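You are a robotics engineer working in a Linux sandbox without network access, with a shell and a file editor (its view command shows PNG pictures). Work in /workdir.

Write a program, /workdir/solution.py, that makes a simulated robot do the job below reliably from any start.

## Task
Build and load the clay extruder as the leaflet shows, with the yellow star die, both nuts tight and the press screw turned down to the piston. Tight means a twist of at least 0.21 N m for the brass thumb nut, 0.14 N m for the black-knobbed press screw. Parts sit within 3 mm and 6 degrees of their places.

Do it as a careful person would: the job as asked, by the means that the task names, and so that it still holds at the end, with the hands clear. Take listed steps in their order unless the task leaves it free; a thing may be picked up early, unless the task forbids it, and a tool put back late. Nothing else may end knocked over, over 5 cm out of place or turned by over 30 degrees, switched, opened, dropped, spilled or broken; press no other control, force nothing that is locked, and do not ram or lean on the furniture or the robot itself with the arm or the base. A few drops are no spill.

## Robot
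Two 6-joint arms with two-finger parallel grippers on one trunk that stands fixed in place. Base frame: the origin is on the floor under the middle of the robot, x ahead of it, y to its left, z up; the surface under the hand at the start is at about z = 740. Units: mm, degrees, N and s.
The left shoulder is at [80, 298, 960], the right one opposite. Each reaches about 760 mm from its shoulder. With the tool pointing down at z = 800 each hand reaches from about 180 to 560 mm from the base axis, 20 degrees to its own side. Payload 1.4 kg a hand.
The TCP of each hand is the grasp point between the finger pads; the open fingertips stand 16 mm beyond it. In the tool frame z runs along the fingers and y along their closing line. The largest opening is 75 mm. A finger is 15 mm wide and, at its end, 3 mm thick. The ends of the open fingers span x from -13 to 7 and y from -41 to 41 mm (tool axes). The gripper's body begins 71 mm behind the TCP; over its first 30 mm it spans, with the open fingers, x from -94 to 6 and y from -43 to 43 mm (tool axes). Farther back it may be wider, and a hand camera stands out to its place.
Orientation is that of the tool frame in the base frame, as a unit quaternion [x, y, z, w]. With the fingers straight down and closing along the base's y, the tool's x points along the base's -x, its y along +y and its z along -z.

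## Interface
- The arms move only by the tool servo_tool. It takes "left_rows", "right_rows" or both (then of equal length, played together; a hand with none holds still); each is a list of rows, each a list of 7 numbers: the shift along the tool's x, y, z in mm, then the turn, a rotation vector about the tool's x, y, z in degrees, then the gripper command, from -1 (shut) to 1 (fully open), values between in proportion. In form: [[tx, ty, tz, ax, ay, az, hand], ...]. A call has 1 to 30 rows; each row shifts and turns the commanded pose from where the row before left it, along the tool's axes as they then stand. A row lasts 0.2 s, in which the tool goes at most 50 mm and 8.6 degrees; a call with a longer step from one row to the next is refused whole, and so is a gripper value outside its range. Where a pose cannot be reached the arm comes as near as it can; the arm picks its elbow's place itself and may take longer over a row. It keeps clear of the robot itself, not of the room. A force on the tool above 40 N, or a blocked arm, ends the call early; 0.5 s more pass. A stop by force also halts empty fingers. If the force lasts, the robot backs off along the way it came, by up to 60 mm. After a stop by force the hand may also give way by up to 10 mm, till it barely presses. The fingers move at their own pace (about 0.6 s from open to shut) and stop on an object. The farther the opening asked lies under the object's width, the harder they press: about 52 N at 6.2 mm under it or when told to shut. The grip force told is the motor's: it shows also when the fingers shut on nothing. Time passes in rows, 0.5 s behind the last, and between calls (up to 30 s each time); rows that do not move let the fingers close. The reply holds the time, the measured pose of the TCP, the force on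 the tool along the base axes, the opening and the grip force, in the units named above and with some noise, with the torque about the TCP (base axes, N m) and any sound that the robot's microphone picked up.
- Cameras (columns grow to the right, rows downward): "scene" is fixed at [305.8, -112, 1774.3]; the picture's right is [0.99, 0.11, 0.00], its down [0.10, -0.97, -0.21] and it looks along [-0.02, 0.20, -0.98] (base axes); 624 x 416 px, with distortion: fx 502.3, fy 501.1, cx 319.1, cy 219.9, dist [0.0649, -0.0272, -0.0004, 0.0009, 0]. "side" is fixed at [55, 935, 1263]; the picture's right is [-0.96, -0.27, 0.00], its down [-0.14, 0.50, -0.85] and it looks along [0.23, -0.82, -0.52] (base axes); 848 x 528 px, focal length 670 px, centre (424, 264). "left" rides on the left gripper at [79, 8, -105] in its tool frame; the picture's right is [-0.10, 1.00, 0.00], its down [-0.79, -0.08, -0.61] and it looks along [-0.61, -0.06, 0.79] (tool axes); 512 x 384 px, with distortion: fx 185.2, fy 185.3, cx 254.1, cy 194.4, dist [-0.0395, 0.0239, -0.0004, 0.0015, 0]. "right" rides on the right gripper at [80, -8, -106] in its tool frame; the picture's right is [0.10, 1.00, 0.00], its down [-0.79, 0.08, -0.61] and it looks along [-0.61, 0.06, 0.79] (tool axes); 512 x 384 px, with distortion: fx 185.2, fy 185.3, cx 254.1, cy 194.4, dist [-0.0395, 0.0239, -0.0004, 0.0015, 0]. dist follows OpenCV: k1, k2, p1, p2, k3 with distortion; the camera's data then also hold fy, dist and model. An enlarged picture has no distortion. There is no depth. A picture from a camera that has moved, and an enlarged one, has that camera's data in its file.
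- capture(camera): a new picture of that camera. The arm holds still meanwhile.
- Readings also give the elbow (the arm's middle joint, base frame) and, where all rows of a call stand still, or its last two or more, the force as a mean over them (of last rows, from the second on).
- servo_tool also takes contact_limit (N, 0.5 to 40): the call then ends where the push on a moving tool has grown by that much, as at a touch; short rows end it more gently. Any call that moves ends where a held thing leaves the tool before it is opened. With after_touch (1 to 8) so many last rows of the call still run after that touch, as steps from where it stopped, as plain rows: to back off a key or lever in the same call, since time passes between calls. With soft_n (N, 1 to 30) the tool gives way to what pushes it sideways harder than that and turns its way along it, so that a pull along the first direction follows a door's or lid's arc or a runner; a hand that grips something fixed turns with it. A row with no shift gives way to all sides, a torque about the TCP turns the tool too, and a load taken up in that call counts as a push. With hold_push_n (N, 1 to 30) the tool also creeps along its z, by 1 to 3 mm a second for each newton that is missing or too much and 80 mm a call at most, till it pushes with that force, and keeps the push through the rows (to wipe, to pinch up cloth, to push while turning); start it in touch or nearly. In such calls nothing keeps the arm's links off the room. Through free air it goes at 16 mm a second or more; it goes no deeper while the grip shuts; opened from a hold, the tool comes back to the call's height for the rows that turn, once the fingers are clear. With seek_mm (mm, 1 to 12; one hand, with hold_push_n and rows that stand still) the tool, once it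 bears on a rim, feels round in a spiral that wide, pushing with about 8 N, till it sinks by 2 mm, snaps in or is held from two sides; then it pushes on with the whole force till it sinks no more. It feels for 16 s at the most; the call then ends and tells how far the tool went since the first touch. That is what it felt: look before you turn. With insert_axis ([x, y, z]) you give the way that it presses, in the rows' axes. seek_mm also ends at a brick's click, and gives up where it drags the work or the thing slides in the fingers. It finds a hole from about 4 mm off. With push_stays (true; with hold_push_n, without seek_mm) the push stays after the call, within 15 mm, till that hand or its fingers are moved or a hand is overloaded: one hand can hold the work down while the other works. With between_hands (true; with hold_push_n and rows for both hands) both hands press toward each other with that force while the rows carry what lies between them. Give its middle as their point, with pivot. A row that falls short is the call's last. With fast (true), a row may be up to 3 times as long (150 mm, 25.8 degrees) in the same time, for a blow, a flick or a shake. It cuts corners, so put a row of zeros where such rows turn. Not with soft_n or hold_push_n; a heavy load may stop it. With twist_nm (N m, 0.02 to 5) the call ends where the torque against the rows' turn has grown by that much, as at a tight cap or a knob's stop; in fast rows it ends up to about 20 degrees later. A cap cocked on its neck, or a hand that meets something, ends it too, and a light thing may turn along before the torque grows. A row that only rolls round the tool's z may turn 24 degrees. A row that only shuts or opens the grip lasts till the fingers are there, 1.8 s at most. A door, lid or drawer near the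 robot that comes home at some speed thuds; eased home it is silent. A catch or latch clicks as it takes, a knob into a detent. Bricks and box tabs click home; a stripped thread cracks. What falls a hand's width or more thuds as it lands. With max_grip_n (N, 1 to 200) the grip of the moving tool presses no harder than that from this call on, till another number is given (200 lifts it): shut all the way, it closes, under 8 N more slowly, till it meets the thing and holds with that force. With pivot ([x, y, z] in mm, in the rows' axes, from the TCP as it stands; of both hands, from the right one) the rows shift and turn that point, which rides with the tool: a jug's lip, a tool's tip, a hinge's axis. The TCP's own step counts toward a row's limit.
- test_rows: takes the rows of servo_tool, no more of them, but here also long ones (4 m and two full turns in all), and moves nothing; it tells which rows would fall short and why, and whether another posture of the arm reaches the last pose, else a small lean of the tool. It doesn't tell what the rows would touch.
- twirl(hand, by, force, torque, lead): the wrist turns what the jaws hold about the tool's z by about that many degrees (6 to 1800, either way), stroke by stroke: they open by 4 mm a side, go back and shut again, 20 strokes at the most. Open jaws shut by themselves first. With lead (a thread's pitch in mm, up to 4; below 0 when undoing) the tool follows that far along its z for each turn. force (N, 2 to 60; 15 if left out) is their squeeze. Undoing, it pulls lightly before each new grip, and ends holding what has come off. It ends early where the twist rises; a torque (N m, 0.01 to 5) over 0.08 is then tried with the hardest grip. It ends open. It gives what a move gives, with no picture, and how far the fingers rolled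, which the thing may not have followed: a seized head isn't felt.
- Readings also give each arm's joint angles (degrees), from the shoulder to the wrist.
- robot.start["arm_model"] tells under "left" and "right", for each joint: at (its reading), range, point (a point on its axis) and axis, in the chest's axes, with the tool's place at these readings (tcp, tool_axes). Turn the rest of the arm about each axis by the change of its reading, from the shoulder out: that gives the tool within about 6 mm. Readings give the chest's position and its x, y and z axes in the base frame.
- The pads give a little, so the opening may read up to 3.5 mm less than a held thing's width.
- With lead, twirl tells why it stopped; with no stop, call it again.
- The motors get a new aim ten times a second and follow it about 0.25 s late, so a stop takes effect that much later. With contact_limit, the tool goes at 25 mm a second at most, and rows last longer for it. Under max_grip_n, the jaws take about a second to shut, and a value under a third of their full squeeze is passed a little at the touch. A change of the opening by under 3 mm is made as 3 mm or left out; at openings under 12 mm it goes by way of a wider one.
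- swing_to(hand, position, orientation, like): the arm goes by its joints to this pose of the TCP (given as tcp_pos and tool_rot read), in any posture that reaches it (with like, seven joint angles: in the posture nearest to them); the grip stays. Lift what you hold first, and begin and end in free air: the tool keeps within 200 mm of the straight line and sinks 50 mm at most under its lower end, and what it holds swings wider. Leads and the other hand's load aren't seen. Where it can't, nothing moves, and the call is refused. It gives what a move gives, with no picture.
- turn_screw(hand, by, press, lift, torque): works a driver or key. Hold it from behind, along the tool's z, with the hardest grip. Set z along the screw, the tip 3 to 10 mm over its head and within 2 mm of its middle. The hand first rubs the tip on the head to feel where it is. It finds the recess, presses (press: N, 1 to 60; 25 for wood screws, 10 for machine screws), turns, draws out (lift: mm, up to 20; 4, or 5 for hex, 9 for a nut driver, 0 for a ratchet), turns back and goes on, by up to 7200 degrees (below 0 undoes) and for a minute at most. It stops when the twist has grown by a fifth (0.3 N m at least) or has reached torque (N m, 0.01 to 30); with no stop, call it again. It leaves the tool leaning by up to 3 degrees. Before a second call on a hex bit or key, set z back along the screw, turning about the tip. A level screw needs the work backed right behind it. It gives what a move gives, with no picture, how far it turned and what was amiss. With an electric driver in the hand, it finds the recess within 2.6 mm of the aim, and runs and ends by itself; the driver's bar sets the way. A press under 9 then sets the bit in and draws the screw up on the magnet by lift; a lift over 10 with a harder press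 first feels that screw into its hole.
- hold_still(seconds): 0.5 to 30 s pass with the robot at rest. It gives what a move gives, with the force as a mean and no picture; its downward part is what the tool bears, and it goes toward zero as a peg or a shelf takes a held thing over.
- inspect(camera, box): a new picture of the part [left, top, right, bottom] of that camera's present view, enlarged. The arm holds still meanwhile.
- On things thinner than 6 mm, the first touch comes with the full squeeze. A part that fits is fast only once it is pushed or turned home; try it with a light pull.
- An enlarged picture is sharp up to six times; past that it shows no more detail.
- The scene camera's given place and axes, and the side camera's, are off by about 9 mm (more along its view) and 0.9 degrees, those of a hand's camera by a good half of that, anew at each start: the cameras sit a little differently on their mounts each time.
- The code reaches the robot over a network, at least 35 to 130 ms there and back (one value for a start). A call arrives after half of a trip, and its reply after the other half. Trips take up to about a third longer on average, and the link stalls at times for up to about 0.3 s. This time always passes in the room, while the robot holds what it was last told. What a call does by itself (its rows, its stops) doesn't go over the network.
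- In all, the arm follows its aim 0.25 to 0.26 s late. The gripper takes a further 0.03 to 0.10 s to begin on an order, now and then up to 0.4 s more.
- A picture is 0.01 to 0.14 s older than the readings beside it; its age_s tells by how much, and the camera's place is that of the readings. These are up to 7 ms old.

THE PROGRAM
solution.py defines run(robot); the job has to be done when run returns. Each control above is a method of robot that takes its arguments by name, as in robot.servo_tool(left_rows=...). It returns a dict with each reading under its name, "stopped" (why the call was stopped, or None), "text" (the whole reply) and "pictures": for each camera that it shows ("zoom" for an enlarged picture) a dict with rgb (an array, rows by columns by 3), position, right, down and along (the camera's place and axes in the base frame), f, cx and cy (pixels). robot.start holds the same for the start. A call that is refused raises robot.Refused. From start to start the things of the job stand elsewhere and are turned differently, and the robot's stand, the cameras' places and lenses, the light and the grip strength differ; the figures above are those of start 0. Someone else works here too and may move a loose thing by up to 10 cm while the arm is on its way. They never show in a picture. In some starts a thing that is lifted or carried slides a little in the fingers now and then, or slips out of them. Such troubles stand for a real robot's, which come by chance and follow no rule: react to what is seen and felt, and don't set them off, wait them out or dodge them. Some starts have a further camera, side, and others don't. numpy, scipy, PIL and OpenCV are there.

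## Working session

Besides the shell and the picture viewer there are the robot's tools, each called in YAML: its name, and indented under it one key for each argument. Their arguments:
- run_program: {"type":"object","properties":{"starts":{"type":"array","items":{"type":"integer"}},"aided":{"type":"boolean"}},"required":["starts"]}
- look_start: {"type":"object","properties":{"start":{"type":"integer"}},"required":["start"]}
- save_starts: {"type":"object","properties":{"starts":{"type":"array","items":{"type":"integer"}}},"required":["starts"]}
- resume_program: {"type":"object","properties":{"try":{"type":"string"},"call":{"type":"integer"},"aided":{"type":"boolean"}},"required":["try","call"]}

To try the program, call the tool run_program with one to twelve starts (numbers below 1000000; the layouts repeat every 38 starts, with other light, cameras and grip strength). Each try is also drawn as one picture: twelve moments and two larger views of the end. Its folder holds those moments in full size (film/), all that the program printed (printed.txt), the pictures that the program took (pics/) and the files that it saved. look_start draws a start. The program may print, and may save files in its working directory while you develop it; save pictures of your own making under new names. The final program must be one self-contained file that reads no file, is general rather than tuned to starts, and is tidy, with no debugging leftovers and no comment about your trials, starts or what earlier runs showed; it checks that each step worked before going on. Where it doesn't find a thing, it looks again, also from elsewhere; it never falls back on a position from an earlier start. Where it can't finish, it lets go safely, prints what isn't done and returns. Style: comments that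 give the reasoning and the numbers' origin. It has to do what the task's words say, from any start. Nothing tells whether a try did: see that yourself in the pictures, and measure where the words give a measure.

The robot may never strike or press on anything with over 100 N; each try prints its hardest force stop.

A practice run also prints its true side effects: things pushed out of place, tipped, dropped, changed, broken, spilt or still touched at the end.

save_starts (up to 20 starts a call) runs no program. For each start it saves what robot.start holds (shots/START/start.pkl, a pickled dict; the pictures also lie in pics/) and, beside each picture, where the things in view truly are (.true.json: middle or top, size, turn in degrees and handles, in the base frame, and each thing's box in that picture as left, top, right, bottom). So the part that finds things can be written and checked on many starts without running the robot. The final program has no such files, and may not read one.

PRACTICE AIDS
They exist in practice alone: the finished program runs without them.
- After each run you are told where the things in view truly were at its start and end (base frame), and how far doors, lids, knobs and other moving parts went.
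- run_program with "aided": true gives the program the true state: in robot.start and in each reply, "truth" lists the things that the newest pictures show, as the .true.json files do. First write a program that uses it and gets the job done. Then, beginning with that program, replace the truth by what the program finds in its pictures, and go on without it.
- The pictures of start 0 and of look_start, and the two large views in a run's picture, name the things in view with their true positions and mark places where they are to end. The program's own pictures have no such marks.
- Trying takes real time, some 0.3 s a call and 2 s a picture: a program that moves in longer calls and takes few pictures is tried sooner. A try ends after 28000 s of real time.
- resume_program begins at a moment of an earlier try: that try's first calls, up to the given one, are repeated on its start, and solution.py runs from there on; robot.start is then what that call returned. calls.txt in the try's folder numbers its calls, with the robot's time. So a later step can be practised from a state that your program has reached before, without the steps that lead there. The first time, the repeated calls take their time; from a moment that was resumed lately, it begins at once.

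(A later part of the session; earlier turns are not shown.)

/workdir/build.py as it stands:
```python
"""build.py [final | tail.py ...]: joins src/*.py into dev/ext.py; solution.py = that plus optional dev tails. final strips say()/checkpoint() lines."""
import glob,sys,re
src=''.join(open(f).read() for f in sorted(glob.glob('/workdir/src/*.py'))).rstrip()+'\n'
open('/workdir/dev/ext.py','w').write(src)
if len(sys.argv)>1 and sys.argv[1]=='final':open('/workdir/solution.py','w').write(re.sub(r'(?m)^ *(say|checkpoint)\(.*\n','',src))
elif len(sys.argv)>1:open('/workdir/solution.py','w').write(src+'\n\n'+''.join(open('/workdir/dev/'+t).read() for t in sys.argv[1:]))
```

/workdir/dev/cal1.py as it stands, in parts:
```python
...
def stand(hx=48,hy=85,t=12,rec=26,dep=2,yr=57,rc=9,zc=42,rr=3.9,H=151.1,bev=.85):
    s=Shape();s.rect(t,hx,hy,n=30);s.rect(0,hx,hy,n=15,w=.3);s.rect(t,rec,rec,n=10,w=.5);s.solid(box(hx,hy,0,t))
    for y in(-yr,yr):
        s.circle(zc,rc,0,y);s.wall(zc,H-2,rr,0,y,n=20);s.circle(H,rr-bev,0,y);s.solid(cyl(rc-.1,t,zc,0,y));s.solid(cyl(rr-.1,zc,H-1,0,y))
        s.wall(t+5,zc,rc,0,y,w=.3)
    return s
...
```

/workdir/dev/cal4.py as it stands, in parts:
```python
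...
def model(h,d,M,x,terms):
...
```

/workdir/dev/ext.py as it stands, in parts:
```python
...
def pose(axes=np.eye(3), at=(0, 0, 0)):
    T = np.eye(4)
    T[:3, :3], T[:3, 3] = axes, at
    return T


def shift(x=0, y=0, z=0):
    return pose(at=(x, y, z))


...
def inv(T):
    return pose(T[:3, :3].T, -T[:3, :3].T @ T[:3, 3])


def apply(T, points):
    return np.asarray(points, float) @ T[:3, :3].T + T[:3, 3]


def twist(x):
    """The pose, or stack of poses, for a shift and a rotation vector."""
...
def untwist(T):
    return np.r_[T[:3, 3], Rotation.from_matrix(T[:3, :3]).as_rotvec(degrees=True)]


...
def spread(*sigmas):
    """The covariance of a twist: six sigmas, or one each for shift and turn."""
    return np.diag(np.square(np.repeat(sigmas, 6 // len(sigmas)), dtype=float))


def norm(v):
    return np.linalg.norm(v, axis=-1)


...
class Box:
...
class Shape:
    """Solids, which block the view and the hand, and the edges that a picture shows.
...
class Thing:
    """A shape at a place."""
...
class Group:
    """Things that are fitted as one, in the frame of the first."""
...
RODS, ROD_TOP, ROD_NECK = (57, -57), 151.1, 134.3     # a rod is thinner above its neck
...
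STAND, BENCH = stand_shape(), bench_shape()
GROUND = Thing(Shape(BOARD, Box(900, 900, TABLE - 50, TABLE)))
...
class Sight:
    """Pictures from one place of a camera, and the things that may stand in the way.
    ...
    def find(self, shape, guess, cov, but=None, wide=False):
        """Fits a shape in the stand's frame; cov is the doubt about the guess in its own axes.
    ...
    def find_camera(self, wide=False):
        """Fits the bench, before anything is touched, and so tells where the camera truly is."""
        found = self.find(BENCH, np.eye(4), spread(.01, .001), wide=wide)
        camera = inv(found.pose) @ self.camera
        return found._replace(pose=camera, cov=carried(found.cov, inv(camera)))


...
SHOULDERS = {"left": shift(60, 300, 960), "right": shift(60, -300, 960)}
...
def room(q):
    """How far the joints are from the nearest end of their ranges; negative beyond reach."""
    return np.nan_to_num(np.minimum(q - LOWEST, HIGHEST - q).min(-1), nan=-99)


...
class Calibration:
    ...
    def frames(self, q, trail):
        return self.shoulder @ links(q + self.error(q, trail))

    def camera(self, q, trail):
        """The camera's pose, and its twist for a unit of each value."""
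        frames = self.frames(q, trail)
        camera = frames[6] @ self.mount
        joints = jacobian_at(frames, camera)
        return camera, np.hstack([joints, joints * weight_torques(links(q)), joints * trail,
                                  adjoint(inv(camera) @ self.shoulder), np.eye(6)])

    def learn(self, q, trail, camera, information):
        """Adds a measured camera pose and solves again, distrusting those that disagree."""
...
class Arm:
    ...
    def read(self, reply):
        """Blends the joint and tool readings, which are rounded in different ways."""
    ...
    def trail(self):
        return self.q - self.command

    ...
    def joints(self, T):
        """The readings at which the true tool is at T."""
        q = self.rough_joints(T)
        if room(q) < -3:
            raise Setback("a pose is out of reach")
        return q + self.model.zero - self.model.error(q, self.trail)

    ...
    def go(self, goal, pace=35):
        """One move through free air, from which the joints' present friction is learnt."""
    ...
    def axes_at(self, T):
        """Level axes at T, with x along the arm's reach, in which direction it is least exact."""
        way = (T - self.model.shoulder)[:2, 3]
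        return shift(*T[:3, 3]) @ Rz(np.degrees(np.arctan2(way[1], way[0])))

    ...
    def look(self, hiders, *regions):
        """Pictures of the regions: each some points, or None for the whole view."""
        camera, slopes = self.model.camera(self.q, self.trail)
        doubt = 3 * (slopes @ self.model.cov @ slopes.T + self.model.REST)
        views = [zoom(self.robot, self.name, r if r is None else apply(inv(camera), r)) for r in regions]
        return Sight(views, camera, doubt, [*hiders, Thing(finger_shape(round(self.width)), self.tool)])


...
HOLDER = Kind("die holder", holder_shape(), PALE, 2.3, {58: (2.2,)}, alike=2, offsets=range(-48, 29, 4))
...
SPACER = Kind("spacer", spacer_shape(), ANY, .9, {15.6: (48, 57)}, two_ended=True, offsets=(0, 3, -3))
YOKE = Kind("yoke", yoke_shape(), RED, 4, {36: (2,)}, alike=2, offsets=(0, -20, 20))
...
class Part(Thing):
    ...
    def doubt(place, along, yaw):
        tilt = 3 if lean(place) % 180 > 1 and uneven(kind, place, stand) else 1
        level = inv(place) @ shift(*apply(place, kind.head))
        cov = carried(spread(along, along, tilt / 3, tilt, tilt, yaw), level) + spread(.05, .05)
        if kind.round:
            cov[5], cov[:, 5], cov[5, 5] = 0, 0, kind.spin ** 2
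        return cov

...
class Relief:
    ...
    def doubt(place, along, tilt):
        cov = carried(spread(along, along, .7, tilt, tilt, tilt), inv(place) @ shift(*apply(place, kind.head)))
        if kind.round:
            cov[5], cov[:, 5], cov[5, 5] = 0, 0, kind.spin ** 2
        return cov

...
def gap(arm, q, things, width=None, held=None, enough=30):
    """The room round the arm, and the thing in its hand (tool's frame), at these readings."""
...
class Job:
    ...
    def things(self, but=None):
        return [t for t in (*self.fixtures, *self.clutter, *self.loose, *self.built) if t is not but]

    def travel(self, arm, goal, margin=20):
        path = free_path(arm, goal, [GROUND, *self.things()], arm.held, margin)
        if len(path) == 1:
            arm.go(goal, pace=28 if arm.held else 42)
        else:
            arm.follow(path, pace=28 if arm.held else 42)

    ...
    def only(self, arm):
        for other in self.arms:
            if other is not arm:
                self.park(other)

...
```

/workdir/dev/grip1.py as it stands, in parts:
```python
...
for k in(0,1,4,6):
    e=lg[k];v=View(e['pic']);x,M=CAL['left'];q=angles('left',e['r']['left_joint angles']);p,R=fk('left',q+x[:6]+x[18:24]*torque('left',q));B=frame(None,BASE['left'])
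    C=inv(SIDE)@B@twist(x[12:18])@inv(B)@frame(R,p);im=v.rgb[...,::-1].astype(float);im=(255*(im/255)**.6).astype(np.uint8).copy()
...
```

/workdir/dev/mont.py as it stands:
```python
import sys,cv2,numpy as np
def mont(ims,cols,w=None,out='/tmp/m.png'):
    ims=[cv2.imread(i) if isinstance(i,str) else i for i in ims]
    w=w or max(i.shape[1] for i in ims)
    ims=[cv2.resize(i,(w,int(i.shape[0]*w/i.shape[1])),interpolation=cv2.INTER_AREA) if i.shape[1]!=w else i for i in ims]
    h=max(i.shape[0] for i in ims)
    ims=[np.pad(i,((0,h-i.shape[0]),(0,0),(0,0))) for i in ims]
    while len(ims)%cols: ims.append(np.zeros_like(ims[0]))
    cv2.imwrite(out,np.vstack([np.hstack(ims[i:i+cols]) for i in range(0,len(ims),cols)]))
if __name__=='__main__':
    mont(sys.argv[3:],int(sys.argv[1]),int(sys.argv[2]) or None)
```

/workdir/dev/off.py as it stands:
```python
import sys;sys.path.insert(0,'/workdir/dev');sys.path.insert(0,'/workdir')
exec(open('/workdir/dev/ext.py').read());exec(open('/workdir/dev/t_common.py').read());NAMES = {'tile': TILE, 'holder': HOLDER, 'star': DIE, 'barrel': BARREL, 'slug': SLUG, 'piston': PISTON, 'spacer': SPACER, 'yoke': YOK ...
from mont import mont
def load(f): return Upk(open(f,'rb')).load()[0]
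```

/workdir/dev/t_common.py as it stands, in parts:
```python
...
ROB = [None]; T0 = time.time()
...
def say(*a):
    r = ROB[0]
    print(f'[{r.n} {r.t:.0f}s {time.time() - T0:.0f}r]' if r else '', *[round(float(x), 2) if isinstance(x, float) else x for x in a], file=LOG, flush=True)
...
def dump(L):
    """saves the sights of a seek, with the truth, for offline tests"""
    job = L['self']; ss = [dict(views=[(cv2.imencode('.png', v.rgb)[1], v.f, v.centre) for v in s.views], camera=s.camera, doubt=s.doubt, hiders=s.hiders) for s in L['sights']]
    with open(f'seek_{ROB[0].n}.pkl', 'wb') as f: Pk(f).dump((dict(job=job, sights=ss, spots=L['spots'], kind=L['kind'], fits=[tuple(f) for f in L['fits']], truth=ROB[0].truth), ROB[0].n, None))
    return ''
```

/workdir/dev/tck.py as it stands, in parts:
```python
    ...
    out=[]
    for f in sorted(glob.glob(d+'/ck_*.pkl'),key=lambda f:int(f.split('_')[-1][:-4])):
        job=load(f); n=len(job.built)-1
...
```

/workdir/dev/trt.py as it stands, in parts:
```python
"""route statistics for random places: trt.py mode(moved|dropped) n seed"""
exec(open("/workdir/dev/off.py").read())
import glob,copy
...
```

```bash
cd /workdir; cat > dev/t_x.py <<'E'

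def probe(self, arm, tag):
    arm.read(arm.robot.hold_still(seconds=1))
    r = ROB[0].last
    held = [Thing(arm.held.shape, arm.tool @ arm.held.place)] if arm.held else []
    s = arm.look([*self.things(), *held], None)
    rigid = [self.stand, *(part for part in self.built[1:] if part.kind in (HOLDER, SPACER, YOKE))]
    ro = Sight(s.views, s.camera, spread(4, 2.5), [h for h in s.hiders if h not in rigid])
    f = ro.find(Group(*rigid), self.stand.place, spread(.1, .01), wide=True)
    cam = self.stand.place @ inv(f.pose) @ s.camera
    tr = [t for t in (ROB[0].truth or []) if 'barrel' in str(t.get('name'))]
    base = inv(arm.model.given_shoulder @ inv(SHOULDERS[arm.name]))
    say(tag, 'q', arm.q, 'raw', r['left_joint angles'], 'trail', arm.trail, 'score', f.score, 'cam off world', cam[:3, 3] - s.camera[:3, 3], untwist(inv(s.camera) @ cam)[3:])
    say('    model barrel', apply(base @ arm.tool @ arm.held.place, (0, 0, 30)), 'true', tr and tr[0].get('middle'), 'chest', r['chest position'], r['chest axes'], r['left_ft_force'])
_ch = Job.check_hand
def ch(self, arm, *a):
    T = arm.tool; way = arm.axes_at(T)[:3, 0]
    probe(self, arm, 'top')
    for d in (6, 15, 30, 60, 15, 0):
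        arm.go(arm.joints(shift(*-way * d) @ T), pace=12); probe(self, arm, d)
    raise KeyboardInterrupt
Job.check_hand = ch
_run2 = run
def run(robot):
    try: _run2(robot)
    except KeyboardInterrupt: pass
E
cat dev/resume.txt; python3 build.py t_common.py t_run.py t_x.py
```

```text
/workdir/runs/040_start44/ck_213.pkl
```

resume_program:
  try: "040_start44"
  call: 213
  aided: true

```text
start 44: the program ran to its end; ended at 341 s after 32 calls; force stops 0; side effects: ex barrel is still touched; picture: runs/043_start44/film.png
truly, at the start (base frame, mm): white catch tile middle [393.0, 155.0, 758.0], turned -90.0 degrees; silver die holder middle [398.0, 290.0, 758.0], turned -90.0 degrees; yellow star die middle [364.0, -161.0, 758.0], turned 172.0 degrees; aluminium barrel middle [509.0, 237.0, 782.0], turned 134.0 degrees; terracotta clay slug middle [470.0, 486.0, 760.0], turned -173.0 degrees; black piston middle [418.0, 407.0, 764.0], turned -117.0 degrees; steel spacer tube middle [588.0, 230.0, 789.0], turned -90.0 degrees; steel spacer tube middle [588.0, 300.0, 789.0], turned -90.0 degrees; red yoke middle [493.0, -121.0, 759.0], turned -89.0 degrees; brass thumb nut middle [397.0, -255.0, 759.0], turned -17.0 degrees; brass thumb nut middle [551.0, -189.0, 759.0], turned 10.0 degrees; black-knobbed press screw middle [570.0, -80.0, 767.0], turned -25.0 degrees; green strip die middle [388.0, -85.0, 758.0], turned -90.0 degrees; blue coil die middle [388.0, 75.0, 758.0], turned -90.0 degrees; extruder parts board middle [488.0, 70.0, 761.0], turned -90.0 degrees; red extruder stand middle [533.0, 70.0, 827.0], turned -90.0 degrees
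truly, at the end (base frame, mm): white catch tile middle [533.0, 71.0, 767.0], turned -90.0 degrees; silver die holder middle [533.0, 71.0, 800.0], turned -90.0 degrees; yellow star die middle [533.0, 71.0, 808.0], turned -129.0 degrees; aluminium barrel middle [530.0, 72.0, 962.0], turned 89.0 degrees; terracotta clay slug middle [470.0, 486.0, 760.0], turned -173.0 degrees; black piston middle [418.0, 407.0, 764.0], turned -117.0 degrees; steel spacer tube middle [588.0, 230.0, 789.0], turned -90.0 degrees; steel spacer tube middle [588.0, 300.0, 789.0], turned -90.0 degrees; red yoke middle [493.0, -121.0, 759.0], turned -89.0 degrees; brass thumb nut middle [397.0, -255.0, 759.0], turned -17.0 degrees; brass thumb nut middle [551.0, -189.0, 759.0], turned 10.0 degrees; black-knobbed press screw middle [573.0, -75.0, 767.0], turned 21.0 degrees; red extruder stand middle [533.0, 70.0, 827.0], turned -90.0 degrees; extruder parts board middle [488.0, 70.0, 761.0], turned -90.0 degrees; blue coil die middle [388.0, 75.0, 758.0], turned -90.0 degrees; extruder leaflet middle [793.0, 98.0, 873.0], turned -100.0 degrees
```

```bash
cd /workdir; cut -c1-260 runs/043*/log.txt | grep -v change | tail -17
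```

```text
[218 305s 10r]     settled 0 [-0.25 -1.03 -0.71  0.07  0.06 -0.17]
[220 308s 12r]     settled 0 [-0.08 -1.43 -0.86  0.05  0.   -0.08]
[221 310s 17r]   gripped 55 53.6 [ 0.25 -1.43  0.83 -0.02  0.01  0.1 ]
[227 320s 33r] top q [-25.38  48.5  -58.21 -18.11 -12.99 -32.82] raw [25.4, 48.5, 0.0, 31.8, 71.9, 77.0, -32.8] trail [ 0.12 -2.48  4.32 -2.08  0.34  0.21] score 0.62 cam off world [-7.99  1.96 -5.84] [0.24 0.08 0.19]
[227 320s 33r]     model barrel [535.67  76.41 968.08] true None chest [0.0, -0.0, 960.0] [[1.0, 0.0, 0.0], [0.0, 1.0, 0.0], [0.0, 0.0, 1.0]] [-5.0, 1.6, -4.8]
[230 324s 38r] 6 q [-25.37  44.94 -52.91 -20.63 -12.9  -32.79] raw [25.4, 44.9, 0.0, 37.1, 69.4, 77.1, -32.8] trail [ 0.07  1.02 -0.41  2.11  0.33  0.24] score 0.67 cam off world [-5.27  1.05 -3.65] [-0.12 -0.02  0.41]
[230 324s 38r]     model barrel [531.3   78.53 972.12] true None chest [0.0, -0.0, 960.0] [[1.0, 0.0, 0.0], [0.0, 1.0, 0.0], [0.0, 0.0, 1.0]] [4.1, -1.9, 0.8]
[233 327s 42r] 15 q [-25.34  41.68 -45.6  -24.29 -12.91 -32.82] raw [25.3, 41.7, 0.0, 44.4, 65.7, 77.1, -32.8] trail [ 0.03  1.94 -0.8   2.01  0.46  0.34] score 0.72 cam off world [-4.   -0.24 -2.23] [-0.24  0.12  0.45]
[233 327s 42r]     model barrel [525.4   81.56 964.76] true None chest [0.0, -0.0, 960.0] [[1.0, 0.0, 0.0], [0.0, 1.0, 0.0], [0.0, 0.0, 1.0]] [3.5, -1.2, -0.4]
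[236 330s 46r] 30 q [-25.31  35.89 -36.31 -27.81 -12.91 -32.9 ] raw [25.3, 35.9, 0.0, 53.7, 62.2, 77.1, -32.9] trail [-0.06  1.97 -0.86  2.12  0.59  0.41] score 0.75 cam off world [-1.59 -1.79 -1.14] [0.03 0.05 0.14]
[236 330s 46r]     model barrel [510.41  88.45 966.91] true None chest [0.0, -0.0, 960.0] [[1.0, 0.0, 0.0], [0.0, 1.0, 0.0], [0.0, 0.0, 1.0]] [4.1, -2.5, -0.4]
[239 334s 51r] 60 q [-25.21  26.62 -22.4  -32.91 -13.   -32.9 ] raw [25.2, 26.6, 0.0, 67.6, 57.1, 77.0, -32.9] trail [-0.24  1.57 -0.6   1.93  0.69  0.63] score 0.77 cam off world [-0.5  -2.68 -0.55] [ 0.12 -0.2   0.19]
[239 334s 51r]     model barrel [482.8  100.98 970.25] true None chest [0.0, -0.0, 960.0] [[1.0, 0.0, 0.0], [0.0, 1.0, 0.0], [0.0, 0.0, 1.0]] [2.0, -0.3, -0.3]
[242 338s 56r] 15 q [-25.19  40.34 -43.48 -25.61 -13.09 -33.13] raw [25.2, 40.3, 0.0, 46.5, 64.4, 76.9, -33.1] trail [-0.03 -1.18  2.6  -0.85  0.41  0.15] score 0.71 cam off world [-3.43 -0.95 -1.64] [-0.14  0.21  0.39]
[242 338s 56r]     model barrel [524.61  82.56 967.79] true None chest [0.0, -0.0, 960.0] [[1.0, 0.0, 0.0], [0.0, 1.0, 0.0], [0.0, 0.0, 1.0]] [-4.7, 2.0, -3.6]
[245 341s 61r] 0 q [-25.31  48.18 -57.3  -19.29 -13.11 -33.09] raw [25.3, 48.2, 0.0, 32.7, 70.7, 76.9, -33.1] trail [ 0.09 -1.07  2.3  -0.89  0.09 -0.42] score 0.64 cam off world [-6.77  1.58 -5.47] [0.2  0.1  0.08]
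[245 341s 61r]     model barrel [538.44  75.35 966.78] true None chest [0.0, -0.0, 960.0] [[1.0, 0.0, 0.0], [0.0, 1.0, 0.0], [0.0, 0.0, 1.0]] [-4.2, 2.3, -4.8]
```

```bash
cd /workdir; cat > /tmp/a.py <<'E'
exec(open("/workdir/dev/off.py").read())
job=load('/workdir/runs/040_start44/ck_213.pkl')
arm=job.arms[0]; m=arm.model
recs=[]
for l in open('/workdir/runs/043_start44/log.txt'):
    if 'cam off world' in l:
        g=[np.array([float(x) for x in s.replace(',',' ').split()]) for s in re.findall(r'\[([^\]sr]*)\]',l)]
        q,raw,tr,off,rot=g
        cam=m.camera(q,tr)[0]; cam=shift(*off)@cam@twist(np.r_[0,0,0,rot])
        recs.append((q,tr,cam))
for q,tr,cam in recs: m.learn(q,tr,cam,np.linalg.inv(spread(.5,.12)))
for k in range(3): m.learn(q,tr,cam,np.linalg.inv(spread(50,12)))
print(m.values.reshape(5,6))
for q,tr,cam,info in m.records[:-3]:
    e=untwist(inv(m.camera(q,tr)[0])@cam); print(q, e, round(e@info@e))
import glob
for d in sorted(glob.glob('/workdir/runs/040_*')):
    f=sorted(glob.glob(d+'/ck_*.pkl'),key=lambda s:int(s.split('_')[-1][:-4]))[0]
    j=load(f)
    for a in j.arms:
        mm=a.model
        print(d[-8:],a.name[0],mm.zero,mm.values[18:21],[round(untwist(inv(mm.camera(q,tr)[0])@c)@i@untwist(inv(mm.camera(q,tr)[0])@c)) for q,tr,c,i in mm.records],[round(r[0][2]) for r in mm.records])
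E
python3 /tmp/a.py
```

```text
[[ 0.39  1.58 -0.91  6.51 -0.05  0.79]
 [ 0.    0.03 -0.01  0.4   0.24  0.  ]
 [ 0.61  0.11  0.11  0.05  0.22  0.14]
 [18.99  6.26 -6.36  0.29 -1.52  0.09]
 [-3.01 -6.14 -0.66  0.18  0.23  0.2 ]]
[  9.08  40.07 -35.18 -14.35 -19.41 -28.48] [-0.45  1.49 -0.54  0.16  0.04 -0.19] 7
[-42.29  -1.5   48.94 -92.57  21.3   63.22] [ 1.87  1.95  0.07  0.5  -0.01 -0.19] 18
[-44.22  16.27 -23.49 -28.88  24.69 -78.32] [ 3.28 -1.04 -0.53 -0.12 -0.19 -0.21] 8
[ -2.63  -6.6   14.13 -55.67  -1.5  -67.2 ] [ 0.17  1.25  0.72  0.18 -0.13 -0.13] 3
[-30.65  -8.81   1.08 -27.92 -25.21  42.1 ] [ 1.23  1.41  0.79 -0.01 -0.08 -0.07] 5
[ -4.24   2.2  -14.71 -22.11 -26.07  59.68] [-0.82 -0.94  0.26 -0.01 -0.09  0.08] 5
[-54.31  24.29 -11.58 -17.76  25.21  43.08] [ 2.57  3.36  0.59  0.31 -0.14  0.02] 14
[-44.2    6.48  -5.54 -14.73  29.62  60.59] [ 0.    1.75  0.53  0.28 -0.1   0.11] 3
[-25.38  48.5  -58.21 -18.11 -12.99 -32.82] [-2.88 -3.86 -1.68  0.2   0.03  0.1 ] 72
[-25.37  44.94 -52.91 -20.63 -12.9  -32.79] [-1.01 -2.03 -0.97 -0.01 -0.13  0.22] 19
[-25.34  41.68 -45.6  -24.29 -12.91 -32.82] [-0.53 -0.26 -0.29 -0.12  0.02  0.24] 5
[-25.31  35.89 -36.31 -27.81 -12.91 -32.9 ] [ 0.88  1.41  1.2   0.14 -0.04 -0.08] 13
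[-25.21  26.62 -22.4  -32.91 -13.   -32.9 ] [ 1.28  1.99  1.85  0.22 -0.24 -0.04] 29
[-25.19  40.34 -43.48 -25.61 -13.09 -33.13] [ 0.    1.1   0.18 -0.13  0.16  0.26] 9
[-25.31  48.18 -57.3  -19.29 -13.11 -33.09] [-1.98 -3.53 -1.11  0.23  0.   -0.03] 50
_start38 l [ 0.5   0.09  0.46  1.35 -0.19  1.19] [ 6.29  3.16 -1.02] [1, 1, 3, 1, 1, 0, 3, 1] [-30, -25, 22, 36, 23, 7, -9, -25]
_start38 r [ 0.23  0.23  0.06 -3.66  1.58  1.63] [-11.23   0.12   0.9 ] [1, 0, 1, 2, 2, 1, 1, 0] [-11, 14, 31, 50, 22, -31, -30, 20]
_start40 l [ 0.36 -0.34  0.08  3.87 -2.22 -0.75] [12.47 -8.52 -4.48] [2, 3, 0, 0, 0, 0, 1, 0] [-30, 49, -16, 20, 14, -6, 7, -14]
_start40 r [-0.86  0.27  0.5  -0.3   2.36 -1.23] [ -8.31 -13.07   2.2 ] [1, 0, 1, 1, 1, 1, 1, 0] [-10, 14, 43, -36, 20, -23, 7, 21]
_start43 l [ 1.12 -0.49  0.41 -1.07  0.91 -0.58] [-44.97 -14.26  -1.54] [1, 1, 2, 2, 1, 1, 0, 0] [-35, -24, 49, 1, -15, -11, 12, 32]
_start43 r [ 0.99 -0.15 -0.01  1.37  1.27  1.91] [-21.93 -11.48  -0.94] [1, 1, 1, 0, 0, 1, 1, 2] [-11, 14, 43, 20, -23, -35, -6, 12]
_start44 l [ 0.5   0.62  0.16  6.26 -0.02  0.66] [23.17  3.07 -5.57] [3, 5, 1, 0, 0, 2, 3, 2] [-35, 49, -23, 14, 1, -15, -12, -6]
_start44 r [ 0.63 -0.04  0.4  -1.94 -0.22 -1.84] [-1.5   0.49  1.99] [1, 0, 2, 0, 3, 0, 2, 1] [-11, 15, 42, -6, -35, 20, -25, 4]
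_start45 l [ 0.19  0.01  0.54  2.55 -0.45 -1.4 ] [21.91 -7.11 -2.87] [0, 1, 0, 0, 0, 1, 0, 1] [-35, 49, -23, 15, 1, -15, -11, -6]
_start45 r [-0.32  0.1   0.39 -1.96  2.    3.28] [ 4.   -6.33  0.46] [0, 1, 0, 0, 0, 1, 0, 0] [-10, 14, 43, 20, -35, -24, 4, 6]
_start46 l [-0.59 -0.49  0.89  2.62 -1.6   2.61] [15.76 -2.16 -3.83] [1, 4, 0, 1, 0, 1, 1, 1] [-30, 17, -16, 23, 21, 8, -7, -26]
_start46 r [-0.44  0.08  0.29 -0.31 -2.09  1.9 ] [-7.87 -3.5   1.48] [0, 1, 0, 0, 1, 1, 1, 0] [-11, 13, 50, 20, 1, 49, -7, -27]
_start49 l [ 0.26  0.07  0.63  3.57 -2.3  -1.68] [11.73 -1.82 -3.27] [1, 3, 0, 1, 2, 0, 1, 2] [-29, 49, -15, -24, -12, 14, -31, -11]
_start49 r [-0.61 -0.21  0.77  0.37 -0.14 -2.9 ] [-8.04 -0.82  0.87] [1, 0, 0, 0, 0, 0, 1, 1] [-11, 14, 43, -6, -32, 20, -23, 4]
_start50 l [-0.4   0.82  0.25  1.94  0.48  1.56] [  7.53 -16.33  -0.07] [1, 2, 1, 0, 0, 3, 1, 0] [-30, 16, -16, 20, 39, -14, 7, -14]
_start50 r [-0.3   0.17  0.34  0.7   0.47 -1.37] [  1.61 -19.22  -1.23] [0, 0, 1, 1, 0, 0, 1, 1] [-20, -14, 39, 20, -23, -30, 48, 50]
_start51 l [-0.26  0.24  0.25 -1.52 -0.01  2.04] [-20.78   9.89   1.79] [1, 1, 3, 1, 2, 2, 0, 0] [-31, 17, -16, 20, 39, -14, 8, -11]
_start51 r [-0.54  0.42  1.17 -2.48 -0.04 -1.98] [-24.96   9.11   3.47] [2, 1, 0, 0, 0, 1, 0, 1] [-14, -5, 22, 6, 49, 48, -29, 7]
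_start52 l [ 1.26  0.13  0.3  -0.49  0.11  0.34] [  4.22 -23.68   0.01] [0, 1, 4, 1, 0, 1, 1, 0] [-35, -23, 49, 0, -14, -12, -6, 45]
_start52 r [ 1.27  0.61 -0.12  2.68  0.16  2.9 ] [ 30.82 -21.46  -2.52] [1, 1, 2, 1, 2, 0, 1, 0] [-11, -9, 43, -5, -35, -23, 6, -12]
_start53 l [-0.13  0.47  0.15  0.76  0.74 -0.74] [-1.   -5.35 -0.76] [1, 0, 1, 0, 0, 1, 0, 1] [-29, 17, -16, 20, 14, 1, 33, -26]
_start53 r [ 0.17  1.07  0.03  0.56 -0.7   0.79] [-2.55 -2.23  0.07] [1, 0, 0, 1, 1, 1, 1, 0] [-14, 6, 22, 49, 6, -14, -26, -30]
0_start6 l [0.06 0.79 0.4  6.34 0.04 0.66] [ 21.19 -18.13  -5.42] [2, 1, 9, 1, 2, 1, 1, 1] [-33, -24, 49, -14, -12, 53, 13, 6]
0_start6 r [ 0.1  -0.4   0.37 -1.91 -0.18 -1.41] [-10.34 -19.55   2.19] [1, 2, 1, 1, 0, 2, 1, 0] [-11, 14, 43, 20, -36, -23, 3, -6]
```

```bash
cd /workdir; cat > dev/t_x.py <<'E'

def sweep(self, arm):
    self.only(arm); m = arm.model
    to = apply(inv(m.shoulder), (0, 0, 0)); swing = np.degrees(np.arctan2(to[1], to[0]))
    def post(elev, bend, pitch, roll):
        q1 = 90 - elev - bend * .488; q2 = bend - 76.2
        return np.array([swing, q1, q2, pitch - q1 - q2, 0, roll])
    cands = []
    for elev, pitch, roll in product(range(20, 70, 5), range(-50, 20, 10), range(-90, 91, 30)):
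        worst = 0
        for b in (12, 60):
            q = post(elev, b, pitch, roll)
            seen = apply(inv(m.camera(q, 0)[0]), STAND.corners)
            ok = room(q) > 1 and (abs(seen[:, 0]) < seen[:, 2]).all() and (abs(seen[:, 1] + .25 * seen[:, 2]) < .65 * seen[:, 2]).all() and gap(arm, q, [GROUND, *self.things()], enough=50) > 40
            worst = max(worst, norm(seen.mean(0)) if ok else 1e9)
            if not ok: break
        cands.append((worst, elev, pitch, roll))
    w, elev, pitch, roll = min(cands); say('SWEEP', arm.name, w, elev, pitch, roll, 'zero', m.zero, 'c', m.values[18:21])
    out = []
    for b in (60, 48, 40, 33, 27, 22, 17, 12, 22, 33):
        try: self.travel(arm, post(elev, b, pitch, roll))
        except Setback as e: say('setback', e)
        q0 = arm.q.copy()
        arm.read(arm.robot.hold_still(seconds=.5))
        s = arm.look(self.loose, None, Shape(Box(75, 110, 0, ROD_TOP + 20)).corners)
        fr = m.frames(arm.q, arm.trail); u = fr[3, :3, 3] - fr[1, :3, 3]; u /= norm(u)
        uc = s.camera[:3, :3].T @ u; s.doubt = s.doubt.copy(); s.doubt[:3, :3] += 64 * np.outer(uc, uc)
        f = s.find_camera(wide=True); d = f.pose[:3, 3] - s.camera[:3, 3]
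        say(' bend', arm.q[2] + 76.2, 'drift', arm.q - q0, 'trail', arm.trail[1:4], 'score', f.score, 'radial', d @ u, 'rest', d - u * (d @ u), untwist(inv(s.camera) @ f.pose)[3:])
        out.append((arm.q, arm.trail, f.pose, np.linalg.inv(f.cov) - np.linalg.inv(s.doubt)))
    pickle.dump(out, open(f'sweep_{arm.name}.pkl', 'wb'))
def co(self, *a):
    for arm in self.arms: sweep(self, arm)
    raise KeyboardInterrupt
Job.carry_out = co
_run2 = run
def run(robot):
    try: _run2(robot)
    except KeyboardInterrupt: pass
E
python3 build.py t_common.py t_run.py t_x.py
```

```text
(no output)
```

run_program:
  starts: [44,38,52]

```text
start 44: the program ran to its end; ended at 150 s after 145 calls; force stops 0; side effects: none; picture: runs/044_start44/film.png
truly, at the start (base frame, mm): white catch tile middle [393.0, 155.0, 758.0], turned -90.0 degrees; silver die holder middle [398.0, 290.0, 758.0], turned -90.0 degrees; yellow star die middle [364.0, -161.0, 758.0], turned 172.0 degrees; aluminium barrel middle [509.0, 237.0, 782.0], turned 134.0 degrees; terracotta clay slug middle [470.0, 486.0, 760.0], turned -173.0 degrees; black piston middle [418.0, 407.0, 764.0], turned -117.0 degrees; steel spacer tube middle [588.0, 230.0, 789.0], turned -90.0 degrees; steel spacer tube middle [588.0, 300.0, 789.0], turned -90.0 degrees; red yoke middle [493.0, -121.0, 759.0], turned -89.0 degrees; brass thumb nut middle [397.0, -255.0, 759.0], turned -17.0 degrees; brass thumb nut middle [551.0, -189.0, 759.0], turned 10.0 degrees; black-knobbed press screw middle [570.0, -80.0, 767.0], turned -25.0 degrees; green strip die middle [388.0, -85.0, 758.0], turned -90.0 degrees; blue coil die middle [388.0, 75.0, 758.0], turned -90.0 degrees; extruder parts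 board middle [488.0, 70.0, 761.0], turned -90.0 degrees; red extruder stand middle [533.0, 70.0, 827.0], turned -90.0 degrees
truly, at the end (base frame, mm): white catch tile middle [393.0, 155.0, 758.0], turned -90.0 degrees; silver die holder middle [398.0, 290.0, 758.0], turned -90.0 degrees; yellow star die middle [364.0, -161.0, 758.0], turned 172.0 degrees; aluminium barrel middle [509.0, 237.0, 782.0], turned 134.0 degrees; terracotta clay slug middle [470.0, 486.0, 760.0], turned -173.0 degrees; black piston middle [418.0, 407.0, 764.0], turned -117.0 degrees; steel spacer tube middle [588.0, 230.0, 789.0], turned -90.0 degrees; steel spacer tube middle [588.0, 300.0, 789.0], turned -90.0 degrees; red yoke middle [493.0, -121.0, 759.0], turned -89.0 degrees; brass thumb nut middle [397.0, -255.0, 759.0], turned -17.0 degrees; brass thumb nut middle [551.0, -189.0, 759.0], turned 10.0 degrees; black-knobbed press screw middle [570.0, -80.0, 767.0], turned -25.0 degrees; red extruder stand middle [533.0, 70.0, 827.0], turned -90.0 degrees; extruder parts board middle [488.0, 70.0, 761.0], turned -90.0 degrees; blue coil die middle [388.0, 75.0, 758.0], turned -90.0 degrees; green strip die middle [388.0, -85.0, 758.0], turned -90.0 degrees

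start 38: the program ran to its end; ended at 145 s after 146 calls; force stops 0; side effects: none; picture: runs/044_start38/film.png
truly, at the start (base frame, mm): white catch tile middle [243.0, 205.0, 758.0], turned -90.0 degrees; silver die holder middle [262.0, 478.0, 758.0], turned 166.0 degrees; yellow star die middle [477.0, 147.0, 758.0], turned -162.0 degrees; aluminium barrel middle [343.0, 285.0, 782.0], turned -90.0 degrees; terracotta clay slug middle [258.0, 340.0, 772.0], turned -169.0 degrees; black piston middle [421.0, 391.0, 764.0], turned -174.0 degrees; steel spacer tube middle [438.0, 280.0, 789.0], turned -90.0 degrees; steel spacer tube middle [438.0, 350.0, 789.0], turned -90.0 degrees; red yoke middle [354.0, -65.0, 759.0], turned 97.0 degrees; brass thumb nut middle [291.0, -203.0, 759.0], turned 71.0 degrees; brass thumb nut middle [465.0, -135.0, 759.0], turned -75.0 degrees; black-knobbed press screw middle [529.0, -16.0, 755.0], turned -2.0 degrees; green strip die middle [238.0, -35.0, 758.0], turned -90.0 degrees; blue coil die middle [238.0, 125.0, 758.0], turned -90.0 degrees; extruder parts board middle [338.0, 120.0, 761.0], turned -90.0 degrees; red extruder stand middle [383.0, 120.0, 827.0], turned -90.0 degrees
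truly, at the end (base frame, mm): white catch tile middle [243.0, 205.0, 758.0], turned -90.0 degrees; silver die holder middle [262.0, 478.0, 758.0], turned 166.0 degrees; yellow star die middle [477.0, 147.0, 758.0], turned -162.0 degrees; aluminium barrel middle [343.0, 285.0, 782.0], turned -90.0 degrees; terracotta clay slug middle [258.0, 340.0, 772.0], turned -169.0 degrees; black piston middle [421.0, 391.0, 764.0], turned -174.0 degrees; steel spacer tube middle [438.0, 280.0, 789.0], turned -90.0 degrees; steel spacer tube middle [438.0, 350.0, 789.0], turned -90.0 degrees; red yoke middle [354.0, -65.0, 759.0], turned 97.0 degrees; brass thumb nut middle [291.0, -203.0, 759.0], turned 71.0 degrees; brass thumb nut middle [465.0, -135.0, 759.0], turned -75.0 degrees; black-knobbed press screw middle [529.0, -17.0, 755.0], turned 6.0 degrees; red extruder stand middle [383.0, 120.0, 827.0], turned -90.0 degrees; extruder parts board middle [338.0, 120.0, 761.0], turned -90.0 degrees; blue coil die middle [238.0, 125.0, 758.0], turned -90.0 degrees; green strip die middle [238.0, -35.0, 758.0], turned -90.0 degrees

start 52: the program ran to its end; ended at 148 s after 145 calls; force stops 0; side effects: none; picture: runs/044_start52/film.png
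truly, at the start (base frame, mm): white catch tile middle [407.0, 223.0, 758.0], turned -37.0 degrees; silver die holder middle [396.0, 386.0, 758.0], turned 105.0 degrees; yellow star die middle [424.0, 34.0, 758.0], turned -144.0 degrees; aluminium barrel middle [493.0, 285.0, 782.0], turned -90.0 degrees; terracotta clay slug middle [486.0, 546.0, 759.0], turned -175.0 degrees; black piston middle [664.0, 388.0, 752.0], turned -65.0 degrees; steel spacer tube middle [588.0, 280.0, 789.0], turned -90.0 degrees; steel spacer tube middle [588.0, 350.0, 789.0], turned -90.0 degrees; red yoke middle [473.0, -95.0, 759.0], turned -90.0 degrees; brass thumb nut middle [556.0, -156.0, 759.0], turned 55.0 degrees; brass thumb nut middle [421.0, -175.0, 759.0], turned 5.0 degrees; black-knobbed press screw middle [689.0, -95.0, 755.0], turned -100.0 degrees; blue coil die middle [388.0, 125.0, 758.0], turned -90.0 degrees; extruder parts board middle [488.0, 120.0, 761.0], turned -90.0 degrees; red extruder stand middle [533.0, 120.0, 827.0], turned -90.0 degrees; green strip die middle [388.0, -35.0, 758.0], turned -90.0 degrees
truly, at the end (base frame, mm): white catch tile middle [407.0, 223.0, 758.0], turned -37.0 degrees; silver die holder middle [396.0, 386.0, 758.0], turned 105.0 degrees; yellow star die middle [424.0, 34.0, 758.0], turned -144.0 degrees; aluminium barrel middle [493.0, 285.0, 782.0], turned -90.0 degrees; terracotta clay slug middle [486.0, 546.0, 759.0], turned -175.0 degrees; black piston middle [664.0, 388.0, 752.0], turned -65.0 degrees; steel spacer tube middle [588.0, 280.0, 789.0], turned -90.0 degrees; steel spacer tube middle [588.0, 350.0, 789.0], turned -90.0 degrees; red yoke middle [473.0, -95.0, 759.0], turned -90.0 degrees; brass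 thumb nut middle [556.0, -156.0, 759.0], turned 55.0 degrees; brass thumb nut middle [421.0, -175.0, 759.0], turned 5.0 degrees; black-knobbed press screw middle [689.0, -95.0, 755.0], turned -100.0 degrees; red extruder stand middle [533.0, 120.0, 827.0], turned -90.0 degrees; extruder parts board middle [488.0, 120.0, 761.0], turned -90.0 degrees; blue coil die middle [388.0, 125.0, 758.0], turned -90.0 degrees; green strip die middle [388.0, -35.0, 758.0], turned -90.0 degrees
```

```bash
cd /workdir; for s in 44 38 52; do grep -E 'SWEEP|bend|setback' runs/044_start$s/log.txt | cut -d']' -f2- | sed 's/  */ /g' | cut -c1-190; done
```

```text
 SWEEP left 266.89 30 -20 30 zero [ 0.57 0.74 0.05 6.46 -0.05 0.59] c [23.13 2.76 -6.03]
 bend 60.37 drift [ 0.02 0.01 0. -0. 0.01 -0.01] trail [-1.08 0.95 0.13] score 0.74 radial 0.28 rest [-0.34 -0.21 0.35] [ 0.09 -0.11 0.07]
 bend 48.74 drift [-0.01 0.08 -0.16 0.09 0. 0. ] trail [-1.31 1.51 -1.13] score 0.74 radial -0.05 rest [-0.3 -0.26 0.25] [ 0.08 -0.06 0.16]
 bend 41.12 drift [-0.05 -0.04 -0.08 0.04 0. -0.03] trail [-1.81 2.4 -1.74] score 0.73 radial -0.82 rest [-0.08 -0.01 0.11] [ 0.12 -0.03 0.12]
 bend 32.19 drift [-0.04 0.15 -0.32 0.11 0.02 -0.03] trail [-1.05 1.01 -0.95] score 0.72 radial -2.46 rest [-0.19 0.14 0.41] [ 0.01 -0.04 0.07]
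 bend 27.6 drift [-0.03 -0.03 -0.02 -0. 0.02 0.01] trail [-1.5 2.15 -1.35] score 0.72 radial -3.55 rest [-0.03 0.3 0.29] [ 0.04 -0.02 0.06]
 bend 22.69 drift [ 0.09 0.04 -0.09 0.08 -0.08 0.04] trail [-1.26 2.58 -1.34] score 0.72 radial -6.38 rest [0.03 0.33 0.23] [ 0.09 -0.02 0.06]
 setback something is in the left hand's way
 bend 17.99 drift [ 0.02 0.13 0.09 -0.06 -0.01 -0.01] trail [-2.5 3.17 -5.23] score 0.73 radial -9.36 rest [ 0.22 0.26 -0.12] [-0.1 0.04 0.04]
 setback something is in the left hand's way
 bend 18.59 drift [ 0.08 0.72 5.48 -0.95 -0.01 -0.03] trail [ -1.96 9.08 -12.67] score 0.72 radial -13.06 rest [ 0.21 -0.28 -0.63] [-0.12 -0.02 0.06]
 bend 21.11 drift [ 0.04 0.88 -0.17 3.43 -0.1 -0.02] trail [ 1.21 0.15 -1.32] score 0.4 radial 12.35 rest [-0.83 2.47 3.37] [-0.68 -0.4 -0.18]
 bend 32.8 drift [ 0.09 -0.23 0.13 -0.45 -0.13 -0.02] trail [0.23 0.59 0.26] score 0.72 radial -2.72 rest [0.16 0.49 0.14] [ 0.04 -0.03 0.02]
 SWEEP right 276.24 25 -30 -60 zero [ 0.69 -0.33 0.5 -1.96 -0.22 -1.95] c [-0.96 0.38 1.76]
 bend 59.17 drift [-0.01 0. 0. -0. 0.07 0. ] trail [-0.22 -0.46 1.07] score 0.73 radial -0.03 rest [ 0.15 -0.09 -0.13] [-0.02 0. -0.01]
 bend 48.82 drift [-0.02 -0.04 0.02 -0.02 0.09 0. ] trail [-0.84 0.79 -0.75] score 0.74 radial -0.26 rest [ 0.27 -0.06 -0.37] [-0.04 -0.05 -0.06]
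 bend 40.73 drift [ 0.01 0.04 -0.15 0.02 -0. 0. ] trail [-1.02 1.14 -0.82] score 0.74 radial 0.02 rest [ 0.31 -0.07 -0.42] [-0.03 -0.08 -0.09]
 bend 32.56 drift [ 0.01 -0.01 -0.01 -0.02 0.02 -0.01] trail [-0.78 0.46 -0.29] score 0.75 radial 0.13 rest [ 0.3 -0.1 -0.36] [ 0. -0.09 -0.08]
 bend 27.49 drift [ 0.01 -0.01 -0.01 -0. 0. -0. ] trail [-1.08 1.15 -0.74] score 0.74 radial -0.09 rest [ 0.33 -0.15 -0.35] [-0.01 -0.08 -0.07]
 bend 21.81 drift [ 0.01 -0.01 -0.01 -0.02 -0. -0. ] trail [-0.88 0.75 -0.58] score 0.75 radial -0.23 rest [ 0.31 -0.08 -0.42] [-0.01 -0.07 -0.07]
 bend 17.88 drift [-0. -0.01 -0. 0. 0. -0. ] trail [-1.39 1.72 -1.13] score 0.73 radial -0.54 rest [ 0.31 -0.06 -0.43] [ 0.01 -0.09 -0.1 ]
 bend 12.81 drift [ 0.01 -0. -0.01 -0.01 0. -0. ] trail [-1.63 2.13 -1.41] score 0.72 radial -0.67 rest [ 0.26 0.25 -0.78] [ 0.06 -0.15 -0.14]
 bend 22.38 drift [-0.13 -0. -0.13 -0.04 -0.03 0.01] trail [1.01 0.49 0.12] score 0.74 radial 0.16 rest [-0.17 0.43 -0.31] [ 0.03 0.01 -0.09]
 bend 31.5 drift [-0.01 0.04 -0.01 0.02 0.02 0.01] trail [ 1.52 -1.12 0.7 ] score 0.73 radial 0.46 rest [ 0.04 0.25 -0.41] [ 0.02 -0.03 -0.08]
 SWEEP left 1000000000.0 20 -50 -90 zero [ 0.58 0.06 0.61 1.34 -0.18 1.09] c [ 7. 2.5 -1.68]
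 bend 60.29 drift [-0.01 0. 0. 0.02 0.03 0.09] trail [-0.86 -0.15 0.54] score 0.61 radial -0.02 rest [-0.06 -0.17 -0.08] [ 0.03 0.02 -0.01]
 bend 49.27 drift [ 0. 0. -0.03 -0.02 -0. -0.01] trail [-1.37 1.33 -1.06] score 0.73 radial 0.07 rest [-0.67 -0.57 0.83] [0.01 0.06 0. ]
 bend 41.87 drift [ 0. -0.02 -0.02 -0. -0. -0. ] trail [-1.75 2.47 -2.17] score 0.74 radial -0.27 rest [-0.46 -0.34 0.65] [-0.01 0.05 -0.02]
 bend 32.55 drift [ 0.01 -0.02 -0.01 -0.02 -0.07 -0.03] trail [-1.15 0.7 -0.82] score 0.75 radial -0.41 rest [-0.38 -0.32 0.48] [-0. 0.05 -0.01]
 bend 26.53 drift [-0.03 -0. -0.04 -0.03 0.02 -0.03] trail [-1.12 0.44 -0.4 ] score 0.76 radial -0.27 rest [-0.25 -0.2 0.32] [-0. 0.06 -0. ]
 bend 23.31 drift [-0.02 -0. -0. 0.01 0.11 -0.02] trail [-1.88 1.99 -1.34] score 0.77 radial -0.56 rest [-0.6 -0.37 0.93] [-0.02 0.11 0. ]
 bend 15.89 drift [-0.11 0.07 -0.23 0.08 0.08 0.03] trail [-1.08 -0.49 -0.36] score 0.78 radial -1.39 rest [-0.54 -0.44 0.69] [-0.02 0.09 0.01]
 bend 11.5 drift [-0. 0.02 -0.07 0.03 0. 0. ] trail [-1.39 0.72 -1.2 ] score 0.78 radial -2.13 rest [-0.29 -0.16 0.49] [-0.04 0.08 -0.02]
 bend 22.31 drift [-0.01 0.07 0.01 -0.03 -0.01 0. ] trail [-1.49 0.78 -0.18] score 0.76 radial -0.47 rest [-0.2 -0.11 0.32] [-0.01 0.06 -0.02]
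 bend 33.03 drift [-0.03 0.01 -0. -0.1 0.04 -0.08] trail [ 1.11 -0.02 0.52] score 0.75 radial -0.06 rest [-0.65 -0.56 0.83] [0.02 0.08 0.02]
 SWEEP right 276.97 30 -20 -60 zero [ 0.23 0.23 0.14 -3.73 1.62 1.58] c [-10.73 0.29 0.96]
 bend 60.0 drift [-0.04 -0.03 -0.03 -0.02 -0.03 -0.03] trail [-0.59 0.31 0.79] score 0.73 radial -0.59 rest [ 0.03 0.14 -0.22] [-0.03 -0.02 -0. ]
 bend 48.49 drift [-0. -0.01 -0.02 -0.01 0. -0. ] trail [-0.96 0.81 -0.69] score 0.72 radial -0.41 rest [-0.02 0.33 -0.43] [ 0.08 0. -0.02]
 bend 40.81 drift [ 0.04 -0.01 -0.01 -0.02 0.02 0.02] trail [-1.24 1.42 -0.96] score 0.73 radial -0.4 rest [ 0.29 0.25 -0.66] [ 0.04 -0.05 -0. ]
 bend 32.62 drift [ 0.01 0.02 -0.07 0.03 0. -0. ] trail [-0.92 0.68 -0.68] score 0.73 radial -0.92 rest [ 0.41 0.07 -0.54] [-0. -0.01 -0.02]
 bend 27.07 drift [-0.01 -0.01 -0.01 -0. -0. 0. ] trail [-0.97 0.96 -0.79] score 0.74 radial -1.15 rest [ 0.2 0.25 -0.56] [-0.08 -0. -0.04]
 bend 18.19 drift [ 0.01 -0.03 0.07 -0.03 0. -0. ] trail [ 0.86 -2.88 1.18] score 0.74 radial -1.28 rest [ 0.29 -0.08 -0.2 ] [-0.07 0.02 0.01]
 bend 14.92 drift [-0.09 -0.02 -0.29 0.01 0.01 0.03] trail [ 0.85 -1.7 0.99] score 0.74 radial -2.19 rest [-0.16 0.48 -0.51] [-0.05 0.01 -0.09]
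 bend 12.09 drift [ 0.01 -0. -0.01 -0.01 0. -0. ] trail [-0.32 -0.03 -0.04] score 0.74 radial -2.85 rest [ 0.1 0.29 -0.5 ] [-0.09 -0.03 -0.08]
 bend 22.81 drift [ 0.07 0.03 0.24 0.22 -0.01 -0.01] trail [ 0.74 0.35 -0.2 ] score 0.74 radial -1.54 rest [ 0.26 0.09 -0.4 ] [-0.08 0. 0.01]
 bend 32.87 drift [ 0.02 -0.03 -0.04 -0.02 -0.12 -0. ] trail [ 1.44 -0.38 0.26] score 0.74 radial -0.6 rest [-0.3 0.5 -0.38] [ 0. 0.01 -0.06]
 SWEEP left 285.85 30 -20 -60 zero [ 1.19 0.02 0.38 -0.55 0.1 0.36] c [ 3.95 -23.5 0.71]
 bend 60.43 drift [ 0.01 0.07 -0.07 0.05 -0.03 0.01] trail [-0.89 0.45 -0.38] score 0.68 radial -0.18 rest [-0.2 0.09 0.37] [0.08 0.05 0. ]
 bend 47.69 drift [ 0.02 0.03 -0.12 0.05 -0.04 -0. ] trail [-0.52 -0.02 -0.15] score 0.65 radial -0.05 rest [-0.04 0.47 0.34] [ 0.04 0.02 -0.03]
 bend 40.18 drift [ 0. -0.01 -0.01 -0. -0. -0.07] trail [-0.76 0.36 -0.5 ] score 0.66 radial 0.08 rest [0.09 0.73 0.28] [ 0.05 0.05 -0.08]
 bend 33.42 drift [ 0.02 -0.03 0.01 -0.03 -0. -0.01] trail [-0.87 0.71 -0.81] score 0.66 radial -0.51 rest [0.04 0.54 0.26] [-0.01 0.08 -0.06]
 bend 27.62 drift [ 0. -0. -0.01 -0.01 0. -0. ] trail [-1.09 1.13 -1.07] score 0.68 radial -0.55 rest [0.04 0.58 0.28] [-0.03 0.07 -0.02]
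 bend 21.89 drift [-0.08 -0. -0.12 -0.01 0.01 0.02] trail [-0.99 0.75 -0.91] score 0.67 radial -0.68 rest [0.08 0.61 0.22] [-0.01 0.05 -0.06]
 bend 16.3 drift [-0.09 -0.01 0.03 0.05 -0.02 0.01] trail [-0.66 0.17 -0.28] score 0.67 radial -0.16 rest [-0.1 0.24 0.3 ] [-0.05 0.08 0.02]
 bend 11.19 drift [-0. -0.01 -0. 0. 0. -0. ] trail [-0.38 -0.34 -0.01] score 0.68 radial -0.21 rest [-0.08 0.37 0.35] [-0.08 0.05 0. ]
 bend 22.03 drift [-0.05 0.02 0.01 -0.01 0.01 0.01] trail [ 1.59 -0.75 0.67] score 0.68 radial -0.15 rest [-0.06 0.37 0.33] [-0.08 0.05 0.02]
 bend 33.4 drift [-0.06 -0.05 0.31 0.05 -0.05 0.01] trail [ 1.03 -0.37 0.47] score 0.66 radial -0.41 rest [0.02 0.51 0.27] [ 0. 0.11 -0.02]
 SWEEP right 267.97 25 -40 -90 zero [ 1.19 0.9 -0.28 2.71 0.19 2.95] c [ 29.68 -21.6 -2.62]
 bend 59.58 drift [ 0.03 -0.02 0.02 -0.06 0.06 0.03] trail [-0.57 0.11 0.52] score 0.65 radial -0.34 rest [ 0.18 -0.11 -0.13] [ 0.01 -0.06 -0.01]
 bend 48.43 drift [-0.09 -0.02 -0.04 0.03 0.08 0.02] trail [-0.89 0.72 -0.74] score 0.69 radial -0.42 rest [ 0.27 -0.23 -0.08] [-0. 0.01 0.01]
 bend 39.78 drift [ 0.02 -0.02 -0.02 -0.01 -0.03 0. ] trail [-0.66 0.32 -0.51] score 0.67 radial -0.31 rest [ 0.47 -0.49 0. ] [ 0.03 -0.03 0.01]
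 bend 32.5 drift [-0.03 -0.02 -0.01 -0. -0. 0. ] trail [-0.49 -0.07 -0.28] score 0.67 radial -0.12 rest [ 0.35 -0.41 0.07] [ 0.02 -0.06 0.01]
 bend 26.27 drift [ 0.14 0.08 -0.22 0.09 -0.03 -0.08] trail [-0.31 -0.57 0.08] score 0.68 radial -0.25 rest [ 0.3 -0.37 0.09] [ 0.03 -0.07 -0. ]
 bend 21.57 drift [ 0. -0.01 -0.02 -0.02 0.02 0.03] trail [-0.35 -0.54 0.04] score 0.68 radial -0.81 rest [ 0.5 -0.47 -0.08] [-0.03 -0.05 0.02]
 bend 16.72 drift [ 0.05 0.14 -0.19 -0.01 -0.09 -0.19] trail [-0.27 -0.62 -0.04] score 0.68 radial -1.5 rest [ 0.53 -0.49 -0.1 ] [-0. -0.03 -0. ]
 bend 11.39 drift [-0. 0.04 -0.07 0.11 -0.01 0.01] trail [-0.14 -0.99 0.08] score 0.69 radial -3.32 rest [ 0.45 -0.59 0.18] [0.04 0. 0.02]
 bend 22.33 drift [ 0.04 -0.9 2.17 -1.77 -0.02 -0.1 ] trail [ 1.58 -0.61 0.9 ] score 0.68 radial -0.97 rest [ 0.24 -0.33 0.12] [ 0.06 -0.03 -0.02]
 bend 33.57 drift [ 0.07 0.05 0.08 0. -0.07 -0.02] trail [ 1.31 -0.91 0.96] score 0.67 radial -0.33 rest [ 0.43 -0.53 0.12] [ 0.05 -0.03 -0.01]
```

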